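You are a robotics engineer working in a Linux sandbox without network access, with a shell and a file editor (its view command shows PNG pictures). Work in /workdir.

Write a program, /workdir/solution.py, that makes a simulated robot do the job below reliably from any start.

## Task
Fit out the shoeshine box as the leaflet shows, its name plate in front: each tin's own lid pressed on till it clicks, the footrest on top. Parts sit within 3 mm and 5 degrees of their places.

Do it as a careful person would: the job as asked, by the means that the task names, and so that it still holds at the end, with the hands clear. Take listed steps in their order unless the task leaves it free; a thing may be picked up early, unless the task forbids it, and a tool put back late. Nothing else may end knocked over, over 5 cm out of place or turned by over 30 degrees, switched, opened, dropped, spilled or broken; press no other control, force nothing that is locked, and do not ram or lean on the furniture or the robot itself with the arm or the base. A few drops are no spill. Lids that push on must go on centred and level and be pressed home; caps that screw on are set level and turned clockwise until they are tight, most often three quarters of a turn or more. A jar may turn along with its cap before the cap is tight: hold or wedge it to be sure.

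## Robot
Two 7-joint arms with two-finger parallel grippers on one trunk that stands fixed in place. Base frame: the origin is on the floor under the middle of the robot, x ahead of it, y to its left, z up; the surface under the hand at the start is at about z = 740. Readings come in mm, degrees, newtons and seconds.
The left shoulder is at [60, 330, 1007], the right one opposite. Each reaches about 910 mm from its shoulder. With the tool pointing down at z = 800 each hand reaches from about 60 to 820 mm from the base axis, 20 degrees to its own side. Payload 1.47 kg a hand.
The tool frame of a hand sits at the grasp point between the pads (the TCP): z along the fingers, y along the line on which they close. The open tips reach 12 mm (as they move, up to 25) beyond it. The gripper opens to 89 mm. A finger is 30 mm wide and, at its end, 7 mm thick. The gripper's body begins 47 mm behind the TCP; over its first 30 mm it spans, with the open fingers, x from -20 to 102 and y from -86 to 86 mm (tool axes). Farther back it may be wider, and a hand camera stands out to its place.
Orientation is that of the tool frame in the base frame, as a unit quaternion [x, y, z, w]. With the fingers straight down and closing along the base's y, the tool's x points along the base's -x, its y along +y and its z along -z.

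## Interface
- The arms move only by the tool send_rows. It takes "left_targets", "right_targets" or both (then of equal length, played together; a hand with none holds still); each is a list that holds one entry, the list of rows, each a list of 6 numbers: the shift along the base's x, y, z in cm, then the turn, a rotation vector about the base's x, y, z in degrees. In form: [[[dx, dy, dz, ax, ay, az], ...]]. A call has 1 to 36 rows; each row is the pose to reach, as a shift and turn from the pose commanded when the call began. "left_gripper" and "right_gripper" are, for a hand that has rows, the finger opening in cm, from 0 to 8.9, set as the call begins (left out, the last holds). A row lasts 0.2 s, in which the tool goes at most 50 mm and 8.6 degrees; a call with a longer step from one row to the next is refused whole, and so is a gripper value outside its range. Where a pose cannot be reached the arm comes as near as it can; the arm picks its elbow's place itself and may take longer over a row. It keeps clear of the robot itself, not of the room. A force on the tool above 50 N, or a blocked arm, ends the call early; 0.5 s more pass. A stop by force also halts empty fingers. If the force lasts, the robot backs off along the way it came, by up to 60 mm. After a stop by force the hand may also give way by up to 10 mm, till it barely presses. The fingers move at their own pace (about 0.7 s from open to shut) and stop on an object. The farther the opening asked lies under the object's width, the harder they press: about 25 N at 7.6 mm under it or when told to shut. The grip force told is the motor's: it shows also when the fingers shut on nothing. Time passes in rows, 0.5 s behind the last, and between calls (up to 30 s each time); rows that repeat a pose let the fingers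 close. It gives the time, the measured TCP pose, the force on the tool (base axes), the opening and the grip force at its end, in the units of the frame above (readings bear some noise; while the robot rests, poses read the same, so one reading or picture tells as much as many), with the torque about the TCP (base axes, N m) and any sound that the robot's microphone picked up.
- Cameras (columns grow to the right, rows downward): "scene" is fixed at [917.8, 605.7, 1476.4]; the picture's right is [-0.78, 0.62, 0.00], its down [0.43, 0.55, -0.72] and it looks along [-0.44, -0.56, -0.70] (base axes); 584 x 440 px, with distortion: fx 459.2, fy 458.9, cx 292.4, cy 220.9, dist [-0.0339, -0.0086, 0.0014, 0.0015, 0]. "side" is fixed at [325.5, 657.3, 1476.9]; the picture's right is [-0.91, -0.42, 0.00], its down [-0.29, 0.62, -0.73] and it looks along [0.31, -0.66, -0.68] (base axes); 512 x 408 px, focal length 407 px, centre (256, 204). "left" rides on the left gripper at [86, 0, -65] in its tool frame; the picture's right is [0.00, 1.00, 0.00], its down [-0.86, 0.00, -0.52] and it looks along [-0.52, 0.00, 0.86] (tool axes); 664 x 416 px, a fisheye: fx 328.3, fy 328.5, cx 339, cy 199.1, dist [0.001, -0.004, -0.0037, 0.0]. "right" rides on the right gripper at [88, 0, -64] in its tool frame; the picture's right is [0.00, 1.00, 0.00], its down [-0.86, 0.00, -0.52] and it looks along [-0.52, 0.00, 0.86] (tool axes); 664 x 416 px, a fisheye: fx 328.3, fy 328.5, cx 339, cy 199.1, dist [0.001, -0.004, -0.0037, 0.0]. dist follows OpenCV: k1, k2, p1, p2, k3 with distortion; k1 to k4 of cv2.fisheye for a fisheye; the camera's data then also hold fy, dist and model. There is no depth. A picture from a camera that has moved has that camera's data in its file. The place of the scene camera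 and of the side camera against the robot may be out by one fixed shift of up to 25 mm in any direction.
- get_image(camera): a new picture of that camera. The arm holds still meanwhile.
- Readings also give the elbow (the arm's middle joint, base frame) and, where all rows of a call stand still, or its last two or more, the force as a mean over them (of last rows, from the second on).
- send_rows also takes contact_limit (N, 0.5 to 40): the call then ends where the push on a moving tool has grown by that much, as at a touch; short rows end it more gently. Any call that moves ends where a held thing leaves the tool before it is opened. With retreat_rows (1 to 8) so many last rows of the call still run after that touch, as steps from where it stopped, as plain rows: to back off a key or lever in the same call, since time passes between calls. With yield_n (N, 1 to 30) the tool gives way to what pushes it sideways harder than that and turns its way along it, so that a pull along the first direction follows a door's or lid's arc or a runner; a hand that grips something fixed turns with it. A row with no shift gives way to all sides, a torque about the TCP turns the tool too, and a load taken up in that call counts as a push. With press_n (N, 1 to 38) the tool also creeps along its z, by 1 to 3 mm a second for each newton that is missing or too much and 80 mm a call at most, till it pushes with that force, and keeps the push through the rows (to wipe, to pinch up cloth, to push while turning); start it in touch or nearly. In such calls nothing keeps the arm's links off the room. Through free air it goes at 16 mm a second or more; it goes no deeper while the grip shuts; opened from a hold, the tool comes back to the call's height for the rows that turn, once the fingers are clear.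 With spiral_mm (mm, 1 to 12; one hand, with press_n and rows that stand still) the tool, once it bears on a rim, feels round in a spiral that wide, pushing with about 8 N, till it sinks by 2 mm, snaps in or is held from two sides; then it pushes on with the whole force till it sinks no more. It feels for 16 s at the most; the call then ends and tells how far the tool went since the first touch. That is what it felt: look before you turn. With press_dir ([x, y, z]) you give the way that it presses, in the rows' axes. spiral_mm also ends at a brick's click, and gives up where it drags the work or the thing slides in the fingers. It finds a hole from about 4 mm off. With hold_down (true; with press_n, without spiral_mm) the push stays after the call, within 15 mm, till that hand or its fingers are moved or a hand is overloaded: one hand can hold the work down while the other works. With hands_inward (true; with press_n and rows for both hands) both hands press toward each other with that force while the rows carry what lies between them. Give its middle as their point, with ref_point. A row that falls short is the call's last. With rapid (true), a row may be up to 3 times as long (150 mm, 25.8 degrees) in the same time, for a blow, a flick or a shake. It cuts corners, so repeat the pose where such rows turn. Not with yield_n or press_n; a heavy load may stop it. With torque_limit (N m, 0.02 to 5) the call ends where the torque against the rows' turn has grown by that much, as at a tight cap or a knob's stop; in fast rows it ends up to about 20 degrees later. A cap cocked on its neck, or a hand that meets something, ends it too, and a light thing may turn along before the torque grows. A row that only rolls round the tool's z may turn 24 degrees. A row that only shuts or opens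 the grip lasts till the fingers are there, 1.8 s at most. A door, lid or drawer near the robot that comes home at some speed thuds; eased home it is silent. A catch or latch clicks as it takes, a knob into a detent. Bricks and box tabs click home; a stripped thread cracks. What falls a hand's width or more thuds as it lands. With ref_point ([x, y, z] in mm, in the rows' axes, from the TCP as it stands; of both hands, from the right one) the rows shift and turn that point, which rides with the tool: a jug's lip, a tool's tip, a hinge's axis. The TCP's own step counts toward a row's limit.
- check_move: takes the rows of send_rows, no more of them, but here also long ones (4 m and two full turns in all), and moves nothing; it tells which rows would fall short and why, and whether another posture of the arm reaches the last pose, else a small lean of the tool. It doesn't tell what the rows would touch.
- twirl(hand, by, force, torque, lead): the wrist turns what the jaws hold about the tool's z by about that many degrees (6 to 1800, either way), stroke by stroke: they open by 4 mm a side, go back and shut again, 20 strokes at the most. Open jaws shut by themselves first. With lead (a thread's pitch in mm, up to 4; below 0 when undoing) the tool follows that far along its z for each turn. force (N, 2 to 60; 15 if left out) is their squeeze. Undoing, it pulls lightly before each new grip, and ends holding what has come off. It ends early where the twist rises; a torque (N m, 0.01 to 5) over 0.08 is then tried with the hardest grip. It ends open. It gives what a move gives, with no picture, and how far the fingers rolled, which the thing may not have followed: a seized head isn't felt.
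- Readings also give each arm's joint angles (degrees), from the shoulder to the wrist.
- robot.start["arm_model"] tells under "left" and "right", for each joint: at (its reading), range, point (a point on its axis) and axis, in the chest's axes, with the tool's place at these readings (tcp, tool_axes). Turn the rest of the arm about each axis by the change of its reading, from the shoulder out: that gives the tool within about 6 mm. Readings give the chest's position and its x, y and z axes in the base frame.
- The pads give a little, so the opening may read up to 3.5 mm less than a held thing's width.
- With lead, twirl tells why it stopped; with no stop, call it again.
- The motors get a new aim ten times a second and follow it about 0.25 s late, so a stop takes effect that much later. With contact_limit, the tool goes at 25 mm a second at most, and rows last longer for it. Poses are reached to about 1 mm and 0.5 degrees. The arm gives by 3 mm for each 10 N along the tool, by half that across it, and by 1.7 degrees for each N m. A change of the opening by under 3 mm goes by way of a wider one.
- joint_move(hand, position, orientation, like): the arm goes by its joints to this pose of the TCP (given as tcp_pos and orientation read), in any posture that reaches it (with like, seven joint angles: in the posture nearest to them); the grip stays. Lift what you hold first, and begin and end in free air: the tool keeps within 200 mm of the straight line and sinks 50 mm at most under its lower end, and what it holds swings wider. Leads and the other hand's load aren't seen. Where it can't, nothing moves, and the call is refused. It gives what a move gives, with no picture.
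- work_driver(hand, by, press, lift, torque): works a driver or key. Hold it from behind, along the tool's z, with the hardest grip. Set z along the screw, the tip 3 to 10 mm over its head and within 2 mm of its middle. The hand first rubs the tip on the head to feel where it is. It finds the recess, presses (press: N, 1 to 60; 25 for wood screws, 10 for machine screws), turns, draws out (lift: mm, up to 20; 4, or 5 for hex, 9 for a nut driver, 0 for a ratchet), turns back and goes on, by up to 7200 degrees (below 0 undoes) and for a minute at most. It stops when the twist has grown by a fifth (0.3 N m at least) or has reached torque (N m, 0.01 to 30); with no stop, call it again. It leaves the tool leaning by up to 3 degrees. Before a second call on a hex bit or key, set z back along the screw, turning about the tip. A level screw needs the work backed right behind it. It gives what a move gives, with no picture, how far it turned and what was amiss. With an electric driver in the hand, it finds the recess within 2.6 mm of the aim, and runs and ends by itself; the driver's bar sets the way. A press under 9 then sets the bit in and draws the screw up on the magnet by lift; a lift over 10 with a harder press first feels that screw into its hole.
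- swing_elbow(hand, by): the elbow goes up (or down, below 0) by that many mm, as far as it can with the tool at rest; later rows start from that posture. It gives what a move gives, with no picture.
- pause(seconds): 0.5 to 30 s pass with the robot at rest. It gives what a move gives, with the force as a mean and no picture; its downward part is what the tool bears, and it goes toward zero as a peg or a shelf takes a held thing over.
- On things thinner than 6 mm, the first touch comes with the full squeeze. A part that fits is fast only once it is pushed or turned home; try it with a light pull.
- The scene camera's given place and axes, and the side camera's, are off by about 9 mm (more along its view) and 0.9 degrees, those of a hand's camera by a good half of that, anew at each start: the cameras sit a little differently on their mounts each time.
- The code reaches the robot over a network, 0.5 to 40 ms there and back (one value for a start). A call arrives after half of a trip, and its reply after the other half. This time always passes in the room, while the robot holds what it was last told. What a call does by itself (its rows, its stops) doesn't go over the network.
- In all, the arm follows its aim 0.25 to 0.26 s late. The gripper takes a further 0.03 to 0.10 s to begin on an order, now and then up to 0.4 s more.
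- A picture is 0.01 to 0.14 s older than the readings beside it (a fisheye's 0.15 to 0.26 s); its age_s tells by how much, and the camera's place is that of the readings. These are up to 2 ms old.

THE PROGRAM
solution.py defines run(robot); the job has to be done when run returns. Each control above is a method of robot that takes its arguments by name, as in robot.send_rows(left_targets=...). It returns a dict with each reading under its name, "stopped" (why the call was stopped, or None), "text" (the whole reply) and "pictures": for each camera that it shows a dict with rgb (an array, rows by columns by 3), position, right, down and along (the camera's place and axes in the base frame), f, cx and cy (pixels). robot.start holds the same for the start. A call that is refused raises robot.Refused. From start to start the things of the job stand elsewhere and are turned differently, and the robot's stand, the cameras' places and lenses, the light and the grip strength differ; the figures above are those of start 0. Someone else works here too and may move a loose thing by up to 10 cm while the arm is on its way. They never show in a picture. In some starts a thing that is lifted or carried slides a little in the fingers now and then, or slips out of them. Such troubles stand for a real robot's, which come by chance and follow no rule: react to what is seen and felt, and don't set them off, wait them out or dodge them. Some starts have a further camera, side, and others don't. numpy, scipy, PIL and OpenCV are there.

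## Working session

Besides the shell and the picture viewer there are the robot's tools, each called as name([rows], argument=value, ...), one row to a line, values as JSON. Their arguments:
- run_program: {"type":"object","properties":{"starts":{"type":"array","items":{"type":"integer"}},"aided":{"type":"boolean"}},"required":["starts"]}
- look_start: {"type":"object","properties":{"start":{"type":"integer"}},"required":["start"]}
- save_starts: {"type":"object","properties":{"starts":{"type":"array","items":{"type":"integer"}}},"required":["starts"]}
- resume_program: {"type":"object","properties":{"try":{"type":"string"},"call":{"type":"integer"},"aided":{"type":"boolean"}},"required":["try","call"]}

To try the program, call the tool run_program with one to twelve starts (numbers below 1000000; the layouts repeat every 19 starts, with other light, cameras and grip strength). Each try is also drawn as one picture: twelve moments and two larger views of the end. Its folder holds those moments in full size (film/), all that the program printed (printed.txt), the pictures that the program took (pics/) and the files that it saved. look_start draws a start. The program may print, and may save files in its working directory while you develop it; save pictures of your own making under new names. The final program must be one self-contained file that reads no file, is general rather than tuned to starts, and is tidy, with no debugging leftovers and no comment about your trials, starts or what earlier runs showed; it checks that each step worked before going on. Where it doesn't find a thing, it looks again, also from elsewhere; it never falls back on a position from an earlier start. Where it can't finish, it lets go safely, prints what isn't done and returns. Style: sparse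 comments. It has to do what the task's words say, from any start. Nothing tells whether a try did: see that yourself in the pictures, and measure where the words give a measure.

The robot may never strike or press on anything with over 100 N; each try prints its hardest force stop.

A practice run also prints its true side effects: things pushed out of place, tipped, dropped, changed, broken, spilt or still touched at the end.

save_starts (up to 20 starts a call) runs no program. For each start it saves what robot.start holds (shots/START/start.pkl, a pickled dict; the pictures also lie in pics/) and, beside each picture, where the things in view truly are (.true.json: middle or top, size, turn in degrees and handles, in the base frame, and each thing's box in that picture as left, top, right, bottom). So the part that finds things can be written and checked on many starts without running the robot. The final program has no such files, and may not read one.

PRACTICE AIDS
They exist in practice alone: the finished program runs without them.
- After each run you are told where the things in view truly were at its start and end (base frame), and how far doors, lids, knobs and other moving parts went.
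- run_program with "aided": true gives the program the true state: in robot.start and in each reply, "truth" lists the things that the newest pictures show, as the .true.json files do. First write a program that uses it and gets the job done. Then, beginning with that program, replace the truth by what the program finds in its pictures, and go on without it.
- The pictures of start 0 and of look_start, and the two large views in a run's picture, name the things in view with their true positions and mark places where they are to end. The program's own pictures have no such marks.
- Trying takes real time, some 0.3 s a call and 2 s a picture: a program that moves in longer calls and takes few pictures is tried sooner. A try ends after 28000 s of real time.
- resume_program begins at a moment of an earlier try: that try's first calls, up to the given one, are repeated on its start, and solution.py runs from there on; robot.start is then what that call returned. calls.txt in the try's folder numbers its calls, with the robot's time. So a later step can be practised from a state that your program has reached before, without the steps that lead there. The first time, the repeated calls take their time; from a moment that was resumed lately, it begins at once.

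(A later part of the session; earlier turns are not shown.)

```bash
cd /workdir && wc -l src/*.py && cat build.sh
```

```text
  260 src/a_geo.py
  198 src/b_models.py
  515 src/c_view.py
  218 src/d_arm.py
  120 src/e_plan.py
  465 src/f_job.py
   88 src/z_debug.py
 1864 total
#!/bin/bash
# build.sh [final]: concatenates src into solution.py (with the logging layer unless final)
cd /workdir; cat src/[a-y]_*.py > solution.py; [ "$1" = final ] || cat src/z_debug.py $EXTRA >> solution.py; python3 -m py_compile solution.py && wc -l solution.py
```

```bash
cd /workdir && cat src/a_geo.py src/b_models.py
```

```text
"""Fits out the shoeshine box as its leaflet shows.

Lengths are in mm, angles in degrees; a pose is a 4x4 matrix in the base frame.
"""
import itertools
from collections import Counter

import cv2
import numpy as np
from scipy.ndimage import gaussian_filter
from scipy.optimize import linprog
from scipy.spatial import KDTree
from scipy.spatial.transform import Rotation

X, Y, Z = np.eye(3)
TABLE_Z, BOARD_Z = 740.0, 749.0


class Hopeless(Exception):
    """The job cannot go on."""


class Trouble(Exception):
    """A move went wrong, and can be tried again."""


class Dropped(Trouble):
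    def __init__(self, part):
        super().__init__(f'the {part.name} slipped out of the fingers')
        self.part = part


# ---------------------------------------------------------------- poses

def rot(*vector):
    return Rotation.from_rotvec(np.squeeze(vector), degrees=True).as_matrix()


def turn_of(R):
    return Rotation.from_matrix(R[..., :3, :3]).as_rotvec(degrees=True)


def pose(p=(0, 0, 0), R=np.eye(3)):
    p, R = np.asarray(p, float), np.asarray(R, float)
    T = np.zeros(np.broadcast_shapes(p.shape[:-1], R.shape[:-2]) + (4, 4))
    T[..., :3, :3], T[..., :3, 3], T[..., 3, 3] = R, p, 1
    return T


def spin(*vector):
    return pose(R=rot(*vector))


def inv(T):
    return np.linalg.inv(T)


def apply(T, points):
    points = np.asarray(points, float)
    return points @ T[:3, :3].T + T[:3, 3]


def placed(poses, points):
    return points @ poses[..., :3, :3].swapaxes(-1, -2) + poses[..., None, :3, 3]


def raised(T, height):
    return pose(Z * height) @ T


def backed(tool, distance):
    return tool @ pose(-Z * distance)


def nudged(T, step, about):
    """T shifted by step[:3] and turned by step[3:] about a point."""
    R = rot(step[3:])
    return pose(about + step[:3] - R @ about, R) @ T


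def unit(v):
    return v / np.maximum(np.linalg.norm(v, axis=-1, keepdims=True), 1e-9)


def angle(a, b):
    return np.degrees(np.arccos(np.clip(np.sum(unit(a) * unit(b), -1), -1, 1)))


def heading(v):
    return np.degrees(np.arctan2(v[..., 1], v[..., 0]))


def wrap(a, middle=0):
    return middle + (a - middle + 180) % 360 - 180


# ---------------------------------------------------------------- shapes

# Each material's colour in shade, in plain light and in glare, and how far its hue strays.
COLOURS = {
    'mat': ((60, 68, 51), (101, 117, 87), (134, 154, 111), 0.024),
    'board': ((85, 67, 43), (150, 120, 78), (183, 147, 94), 0.020),
    'wood': ((46, 23, 8), (116, 74, 48), (155, 116, 92), 0.055),
    'cream': ((64, 49, 29), (135, 111, 72), (240, 218, 163), 0.030),
    'beech': ((86, 59, 29), (157, 118, 73), (208, 176, 134), 0.033),
    'black': ((22, 19, 16), (48, 45, 41), (150, 146, 131), 0.045),
    'tan': ((110, 52, 18), (153, 80, 33), (185, 135, 105), 0.040),
    'oxblood': ((50, 16, 16), (82, 33, 32), (125, 95, 88), 0.045),
    'steel': ((60, 50, 38), (110, 94, 72), (200, 192, 170), 0.080),
    'white': ((100, 90, 74), (170, 162, 142), (270, 263, 236), 0.028),
    'blue': ((22, 42, 72), (46, 85, 130), (130, 150, 170), 0.065),
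    'tan lid': ((95, 45, 10), (185, 105, 42), (245, 215, 185), 0.055),
    'oxblood lid': ((70, 18, 16), (145, 48, 42), (240, 205, 190), 0.075),
}
MATERIALS = ('unknown', *COLOURS)


def loft(rings, materials):
    """A body through rings of corners, bottom first; a material for each end and band."""
    if isinstance(materials, str):
        materials = [materials] * (len(rings) + 1)
    return np.array(rings, float), [MATERIALS.index(m) for m in materials]


def block(x, y, z, material, corner=0):
    x, y = sorted(x), sorted(y)
    outline = []
    for k, (i, j) in enumerate(((1, 1), (0, 1), (0, 0), (1, 0))):
        for a in np.radians(90 * k + np.linspace(0, 90, 5 if corner else 1)):
            outline.append((x[i] + corner * (np.cos(a) + 1 - 2 * i),
                            y[j] + corner * (np.sin(a) + 1 - 2 * j)))
    return loft([[(*p, h) for p in outline] for h in z], material)


def lathe(profile, materials, y=0, sides=28):
    a = np.arange(sides) * 2 * np.pi / sides
    return loft([np.c_[r * np.cos(a), y + r * np.sin(a), np.full(sides, z)] for r, z in profile], materials)


def moved(T, body):
    return apply(T, body[0]), body[1]


def both(half):
    return -half, half


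class Shape:
    """Convex solids for ray casting, with points sampled along edges and over faces."""

    def __init__(self, bodies, spacing=3.0, marks=()):
        self.solids, edges, faces = [], [], []
        for rings, materials in bodies:
            self._add(rings, materials, spacing, edges, faces)
        self.corners = np.concatenate([rings.reshape(-1, 3) for rings, _ in bodies])
        self.centre = (self.corners.min(0) + self.corners.max(0)) / 2
        self.radius = np.linalg.norm(self.corners - self.centre, axis=1).max()
        if not spacing:
            return
        edges, faces = np.array(edges), np.array(faces)
        point, _, n1, n2 = edges[:, :12].reshape(-1, 4, 3).transpose(1, 0, 2)
        seam = np.zeros(len(edges), bool)
        for n, m in ((n1, n2), (n2, n1)):
            probe = point + 0.3 * unit(n - m * np.sum(n * m, 1)[:, None]) - 0.1 * m
            seam |= (self.material_at(probe) == edges[:, 13]) & (np.sum(n * m, 1) < 0.5)
        edges = edges[~seam]
        for y, r, z in marks:
            a = np.arange(0, 2 * np.pi, min(spacing / r, 0.4))
            edges = np.r_[edges, [[r * np.cos(t), y + r * np.sin(t), z, -np.sin(t), np.cos(t), 0,
                                   *Z, *Z, 1, 0] for t in a]]
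        self.edges = edges
        self.faces = faces[self.material_at(faces[:, :3] + 0.3 * faces[:, 3:6]) < 0]

    def _add(self, rings, materials, spacing, edges, faces):
        ahead = np.roll(rings, -1, 1)
        up = unit(np.cross(rings[0, 1] - rings[0, 0], rings[0, 2] - rings[0, 1]))
        sides = unit(np.cross(ahead[1:] - rings[:-1], rings[1:] - ahead[:-1]))
        normals = np.concatenate([[sides[0] * 0 - up], sides, [sides[0] * 0 + up]])
        for b, side in enumerate(sides):
            low, high = rings[b], rings[b + 1]
            if (high[0] - low[0]) @ up > 0.01:
                n, at = np.r_[side, [-up, up]], np.r_[low, [low[0], high[0]]]
                middle = (low + high).mean(0) / 2
                self.solids.append((n, np.sum(n * at, 1), middle,
                                    np.linalg.norm(np.r_[low, high] - middle, axis=1).max(),
                                    np.array([materials[b + 1]] * len(side) + [materials[b], materials[b + 2]])))
        if not spacing:
            return

        def spots(length, gap):
            n = max(1, round(length / gap))
            return (np.arange(n) + 0.5) / n

        def edge(a, b, n1, n2, m1, m2):
            length = np.linalg.norm(b - a)
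            sharp = m1 != m2 or n1 @ n2 < 0.75
            edges.extend([*(a + t * (b - a)), *unit(b - a), *n1, *n2, sharp, m1]
                         for t in spots(length, spacing) if length > 1.2)

        def face(a, b, c, d, normal, material):
            area = np.linalg.norm(np.cross(d - a, c - b)) / 2
            s = spots(max(np.linalg.norm(b - a), np.linalg.norm(d - c)), spacing * 1.5)
            t = spots(np.linalg.norm(c + d - a - b) / 2, spacing * 1.5)
            for i, j in itertools.product(s, t):
                width = (1 - j) * np.linalg.norm(b - a) + j * np.linalg.norm(d - c)
                share = 2 * width / (np.linalg.norm(b - a) + np.linalg.norm(d - c)) / len(s) / len(t)
                faces.append([*((1 - j) * (a + i * (b - a)) + j * (c + i * (d - c))), *normal,
                              area * share, material])

        for k in range(rings.shape[1]):
            for b in range(len(rings)):
                edge(rings[b, k], ahead[b, k], normals[b, k], normals[b + 1, k], *materials[b:b + 2])
            for b in range(1, len(rings)):
                edge(rings[b - 1, k], rings[b, k], normals[b, k - 1], normals[b, k], materials[b], materials[b])
                face(rings[b - 1, k], ahead[b - 1, k], rings[b, k], ahead[b, k], normals[b, k], materials[b])
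            for b in (0, -1):
                middle = rings[b].mean(0)
                face(rings[b, k], ahead[b, k], middle, middle, normals[b, k], materials[b])

    def material_at(self, points, margin=0.0):
        found = np.full(len(points), -1)
        for normals, offsets, _, _, materials in self.solids:
            found[(points @ normals.T < offsets + margin).all(1)] = materials[0]
        return found


class Thing:
    def __init__(self, name, shape, T=None):
        self.name, self.shape, self.T = name, shape, T
        self.kind, self.tops = name.split()[-1], (None,)

    @property
    def centre(self):
        return apply(self.T, self.shape.centre)


def cast(things, origin, rays, margin=0.0):
    """Distance along unit rays to the first solid that they meet, and its material."""
    origin = np.broadcast_to(origin, rays.shape)
    depth, material = np.full(len(rays), np.inf), np.zeros(len(rays), int)

    def passing(o, d, middle, radius):
        to = middle - o
        along = np.einsum('ij,ij->i', to, d)
        return np.flatnonzero((np.einsum('ij,ij->i', to, to) - along ** 2 < (radius + 2 * margin) ** 2)
                              & (along > -radius))

    for thing in things:
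        near = passing(origin, rays, thing.centre, thing.shape.radius)
        o, d = apply(inv(thing.T), origin[near]), rays[near] @ thing.T[:3, :3]
        for normals, offsets, middle, radius, materials in thing.shape.solids if len(near) else ():
            i = passing(o, d, middle, radius)
            slope = normals @ d[i].T + 1e-12
            t = ((offsets + margin)[:, None] - normals @ o[i].T) / slope
            enters = np.where(slope < 0, t, -np.inf)
            first, last = enters.max(0), np.where(slope > 0, t, np.inf).min(0)
            hit = (first < last) & (first > 0) & (first < depth[near[i]])
            depth[near[i[hit]]], material[near[i[hit]]] = first[hit], materials[enters[:, hit].argmax(0)]
    return depth, material


# ---------------------------------------------------------------- the things of the job

FLOOR, SOCKET_Y, POST_LENGTH, LID_SEAT = 8.0, 147.7, 135.0, 13.0
RAILS = [(135, 0), (115, 335), (115, -335)]
CELLS = {'black': (-43, 90), 'tan': (-43, 0), 'oxblood': (-43, -90)}


def box_shape():
    bodies = [block(both(83), both(132), (0, FLOOR), 'wood')]
    for s in (-1, 1):
        bodies += [block((83 * s, 92 * s), both(141), (0, 50), 'wood'),
                   block(both(83), (132 * s, 141 * s), (0, 50), 'wood'),
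                   block(both(29), (154.4 * s, 161 * s), (0, 50), 'wood')]
        for t in (-1, 1):
            bodies += [block((20.75 * t, 29 * t), (141 * s, 154.4 * s), (0, 50), 'wood'),
                       block((3.7 * t, 8.7 * t), (127 * s, 132 * s), (FLOOR, 44.5), 'wood')]
            bodies += [block((78 * s, 83 * s), (y + 3.7 * t, y + 8.7 * t), (FLOOR, 44.5), 'wood') for y in both(45)]
    return Shape(bodies, 4.0)


def divider_shape(half, notches, mouth):
    cuts = [-half] + [y + d for y in notches for d in both(3.5)] + [half]
    return Shape([block(both(3), both(half), sorted((20, 40 - mouth)), 'cream')]
                 + [block(both(3), cuts[i:i + 2], sorted((20, mouth)), 'cream') for i in range(0, len(cuts), 2)])


def tin_shapes(colour):
    """A tin, its lid, and the two as one."""
    def lid(z, *below):
        paint = colour if colour == 'black' else f'{colour} lid'
        return Shape([*below, lathe([(25.4, z), (25.6, z + 10)], paint)], marks=[(0, r, z + 10) for r in (20.9, 22.2)])

    foot, paints = [(21.5, 0), (24.1, 3.5), (24.1, 12.2)], ['steel', 'steel', colour, 'steel']
    return {f'{colour} tin': Shape([lathe(foot + [(22.6, 20), (21.8, 20.3)], paints + ['steel', colour])]),
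            f'{colour} lid': lid(0), f'closed {colour} tin': lid(LID_SEAT, lathe(foot, paints))}


def bench_shape():
    bodies = [block((-450, 400), both(580), (-39, -9), 'mat'),
              block((-175, 365), both(450), (-9, 0), 'board'),
              moved(pose((169, 0, 0), rot(0, 30, 0)), block((0, 4), both(207), (0, 306), 'unknown')),
              block((167, 330), both(207), (0, 3), 'unknown')]
    for (x, y), gap, half in zip(RAILS + [(30, 225), (30, -225)], (3.7, 3.7, 3.7, 7, 7), (92, 50, 50, 17, 17)):
        bodies += [block((x + s * gap, x + s * (gap + 8)), (y - half, y + half), (0, 12), 'black') for s in (-1, 1)]
    return Shape(bodies, 0)


BOX, BENCH = box_shape(), bench_shape()
# Where a divider's notches lie along it, and at which edge they open.
NOTCHES = {'long divider': (both(45), 40), 'short divider': ([0], 0)}
SHAPES = {
    'long divider': divider_shape(131.2, *NOTCHES['long divider']),
    'short divider': divider_shape(82.2, *NOTCHES['short divider']),
    **tin_shapes('black'), **tin_shapes('tan'), **tin_shapes('oxblood'),
    'brush': Shape([block(both(14.3), both(30), (0, 18.5), 'black', 6),
                    block(both(16.6), both(32.6), (18.5, 41), 'beech', 8)]),
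    'bottle': Shape([lathe([(17, 0), (17, 12.3), (17, 52), (17, 62), (11, 70.7), (13, 70.7), (13, 92)],
                           ['white', 'white', 'blue', 'white', 'white', 'blue', 'blue', 'blue'])]),
    'dauber': Shape([lathe([(14, 0), (16.4, 2.8), (16.4, 15), (17.8, 15), (17.8, 26), (9.8, 32), (9.5, 41),
                            (12.8, 47.2), (13, 63.3), (9.2, 69.5)], ['black'] * 3 + ['beech'] * 8)]),
    'post': Shape([block(both(20), both(6), (0, POST_LENGTH), 'wood'),
                   lathe([(4.35, POST_LENGTH), (4.35, 149), (2.5, 154)], 'cream', sides=12)]),
    'footrest': Shape([block(both(20.8), both(167), (0, 14), 'wood', 10), block(both(16), both(120), (14, 16), 'black')],
                      marks=[(y, 5.25, 14) for y in both(SOCKET_Y)]),
}


UPRIGHT, UPSIDE_DOWN, ON_X, ON_Y = np.eye(3), rot(180, 0, 0), rot(0, 90, 0), rot(90, 0, 0)
# The ways in which each kind of part can lie; it is set aside in the first.
LIES = {
    'divider': [ON_X, UPRIGHT],
    'tin': [UPRIGHT, UPRIGHT, UPRIGHT, UPSIDE_DOWN, ON_Y],
    'lid': [UPRIGHT, UPRIGHT, UPSIDE_DOWN],
    'brush': [UPRIGHT, UPRIGHT, UPSIDE_DOWN, ON_X],
    'bottle': [UPRIGHT, ON_Y],
    'dauber': [UPRIGHT, rot(97, 0, 0)],
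    'post': [ON_Y, ON_Y, UPRIGHT, ON_X],
    'footrest': [UPRIGHT, UPRIGHT, UPSIDE_DOWN, ON_X],
}
MIDDLES = {'divider': 20, 'lid': 5, 'post': POST_LENGTH / 2}
ROUND = ('tin', 'lid', 'bottle', 'dauber')

# The leaflet's steps: each part with its place in the box, whose name plate faces along -x.
STEPS = [
    [('long divider', pose((0, 0, FLOOR)))],
    [('short divider', pose((0, y, FLOOR), rot(0, 0, 90))) for y in both(45)],
    [(f'{colour} tin', pose((*cell, FLOOR))) for colour, cell in CELLS.items()],
    [(f'{colour} lid', pose((*cell, FLOOR + LID_SEAT))) for colour, cell in CELLS.items()],
    [('brush', pose((43, -90, FLOOR))), ('dauber', pose((43, 90, FLOOR))), ('bottle', pose((43, 0, FLOOR)))],
    [('post', pose((0, y, FLOOR))) for y in both(SOCKET_Y)],
    [('footrest', pose((0, 0, FLOOR + POST_LENGTH)))],
]
# How far above its seat a part meets what it has to fit into.
ENTRY = {'divider': 40, 'lid': 7, 'post': 42, 'footrest': 19}


def twins(kind):
    """The turns that leave a part looking the same."""
    return pose(R=rot(np.outer(np.arange(0, 360, 15 if kind in ROUND else 180), Z)))


# ---------------------------------------------------------------- the gripper and its grasps

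def tip_of(width):
    """How far the finger tips reach beyond the TCP."""
    return np.sqrt(55 ** 2 - (width / 2 - 9) ** 2) - 30


HAND = [(both(20), both(53), (-80, -47)), (both(38), both(53), (-135, -80)), ((-55, -35), both(30), (-125, -85)),
        ((35, 107), both(15), (-125, -72)), (both(45), both(45), (-290, -135))]
FINGER = [(both(15), (0, 7), (-45, 0)), (both(9), (7, 13), (-45, -10)),
          (both(15), (4, 30), (-58, -45)), (both(15), (4, 47), (-85, -58))]


def finger_bodies(width):
    return [block(x, side * (np.array(y) + width / 2), np.array(z) + tip_of(width), 'unknown')
            for x, y, z in FINGER for side in (-1, 1)]


def skin(blocks, gap):
    points = []
    for spans in blocks:
        grid = np.stack(np.meshgrid(*[np.linspace(a, b, int(np.ceil((b - a) / gap)) + 1) for a, b in spans]), -1)
        points.append(grid[np.any(grid[..., None] == np.array(spans), axis=(-1, -2))])
    return np.concatenate(points)


HAND_SKIN, FINGER_SKIN = skin(HAND, 28), np.r_[skin(FINGER[:2], 7.5), skin(FINGER[2:], 11)]


def finger_skin(width):
    points = FINGER_SKIN + (0, width / 2, tip_of(width))
    return np.r_[points, points * (1, -1, 1)]


class Grasp:
    """The tool's pose in the frame of a part, and the part's width there."""

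    def __init__(self, T, width, cost=0.0):
        self.T, self.width, self.cost = T, width, cost


def pinches(width, closing, side, deepest, tilts=(0,), cost=0.0):
    """Grasps that come from a side, each tilted about the closing axis, whose tips get as far as a deepest point."""
    grasps = []
    for point, tilt, y in itertools.product(deepest, sorted({*tilts, *np.negative(tilts)}), (closing, -closing)):
        z = rot(y * tilt) @ -side
        x = np.cross(y, z)
        tip = point + 15 * x * np.clip(2 * x @ side, -1, 1)
        tip = tip + side * (15 * abs(x @ side) - (tip - point) @ side)
        grasps.append(Grasp(pose(tip - z * tip_of(width), np.c_[x, y, z]), width, cost + (tilt / 70) ** 2))
    return grasps


def grasp_table():
    few, some, many = (0, 15), (0, 15, 30, 45), (0, 15, 30, 45, 60)

    def divider(on_top, on_face):
        return (pinches(6, X, Z, [(0, y, 24) for y in on_top], (0, 12, 24, 36, 48))
                + pinches(6, X, -Z, [(0, y, 16) for y in on_top], (0, 30), 1)
                + pinches(40, Z, X, [(-2, y, 20) for y in on_face], cost=1))

    tin = (pinches(48, Y, Z, [(0, 0, 6)], many) + pinches(48, Y, -Z, [(0, 0, 16)], some, 0.5)
           + pinches(48, Y, X, [(-10, 0, 8)], some, 1))
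    lid = (pinches(51.4, Y, Z, [(0, 0, 2)], some) + pinches(51.4, Y, -Z, [(0, 0, 8)], some, 0.5)
           + pinches(51.4, Y, Z, [(0, 0, 4)], cost=1.5) + pinches(51.4, Y, X, [(-10, 0, 5)], some, 1))
    table = {
        'long divider': divider((0, 18, 72), (0, 72)),
        'short divider': divider((0, 30, 48), (30, 55)),
        'brush': (pinches(34, X, Z, [(0, 0, 24)], many) + pinches(66, Y, Z, [(0, 0, 24)], many, 0.5)
                  + pinches(34, X, -Z, [(0, 0, 37)], some, 1) + pinches(66, Y, X, [(-8, 0, 30)], some, 1)
                  + pinches(34, X, Y, [(0, 10, 30)], some, 1)),
        'bottle': (pinches(26, Y, Z, [(0, 0, 75)], many) + pinches(34, Y, Z, [(0, 0, 47)], many, 0.3)
                   + pinches(34, Y, X, [(-10, 0, 30), (-10, 0, 50)], some, 0.6)
                   + pinches(26, Y, X, [(-9, 0, 82)], some, 1) + pinches(34, Y, -Z, [(0, 0, 20)], some, 1)),
        'dauber': (pinches(26, Y, Z, [(0, 0, 48)], many) + pinches(26, Y, X, [(-9, 0, 55)], some, 0.6)
                   + pinches(36, Y, X, [(-10, 0, 20)], some, 1) + pinches(36, Y, -Z, [(0, 0, 27)], some, 1)),
        'post': (pinches(40, X, Y, [(0, -4.5, z) for z in (75, 95)], many) + pinches(40, X, Y, [(0, -4.5, 115)], many, 0.5)
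                 + pinches(40, X, Y, [(0, -4.5, z) for z in (25, 50)], (0, 30), 0.5)
                 + pinches(40, X, Y, [(0, -2, z) for z in (50, 95)], (0, 30), 2)
                 + pinches(12, Y, X, [(0, 0, z) for z in (75, 105)], many, 0.3)
                 + pinches(40, X, Z, [(0, 0, 115)], some, 0.2) + pinches(12, Y, Z, [(0, 0, 115)], some, 0.2)
                 + pinches(40, X, -Z, [(0, 0, 20)], some, 1)),
        'footrest': (pinches(42, X, Z, [(0, 0, 2)], some) + pinches(42, X, Z, [(0, 0, 6)], cost=0.5)
                     + pinches(42, X, Z, [(0, 35, 2)], some, 1)
                     + pinches(42, X, -Z, [(0, 0, 13), (0, 35, 13)], few, 1)
                     + pinches(16, Z, X, [(0, 0, 8), (0, 35, 8)], few, 1)),
    }
    for colour in CELLS:
        table.update({f'{colour} tin': tin, f'{colour} lid': lid,
                      f'closed {colour} tin': [Grasp(raised(g.T, LID_SEAT), g.width, g.cost) for g in lid]})
    body = Shape([block(*spans, 'unknown') for spans in HAND], 0)
    return {name: [g for g in grasps if body.material_at(apply(inv(g.T), SHAPES[name].edges[::3, :3]), 6).max() < 0]
            for name, grasps in table.items()}


GRASPS = grasp_table()
```

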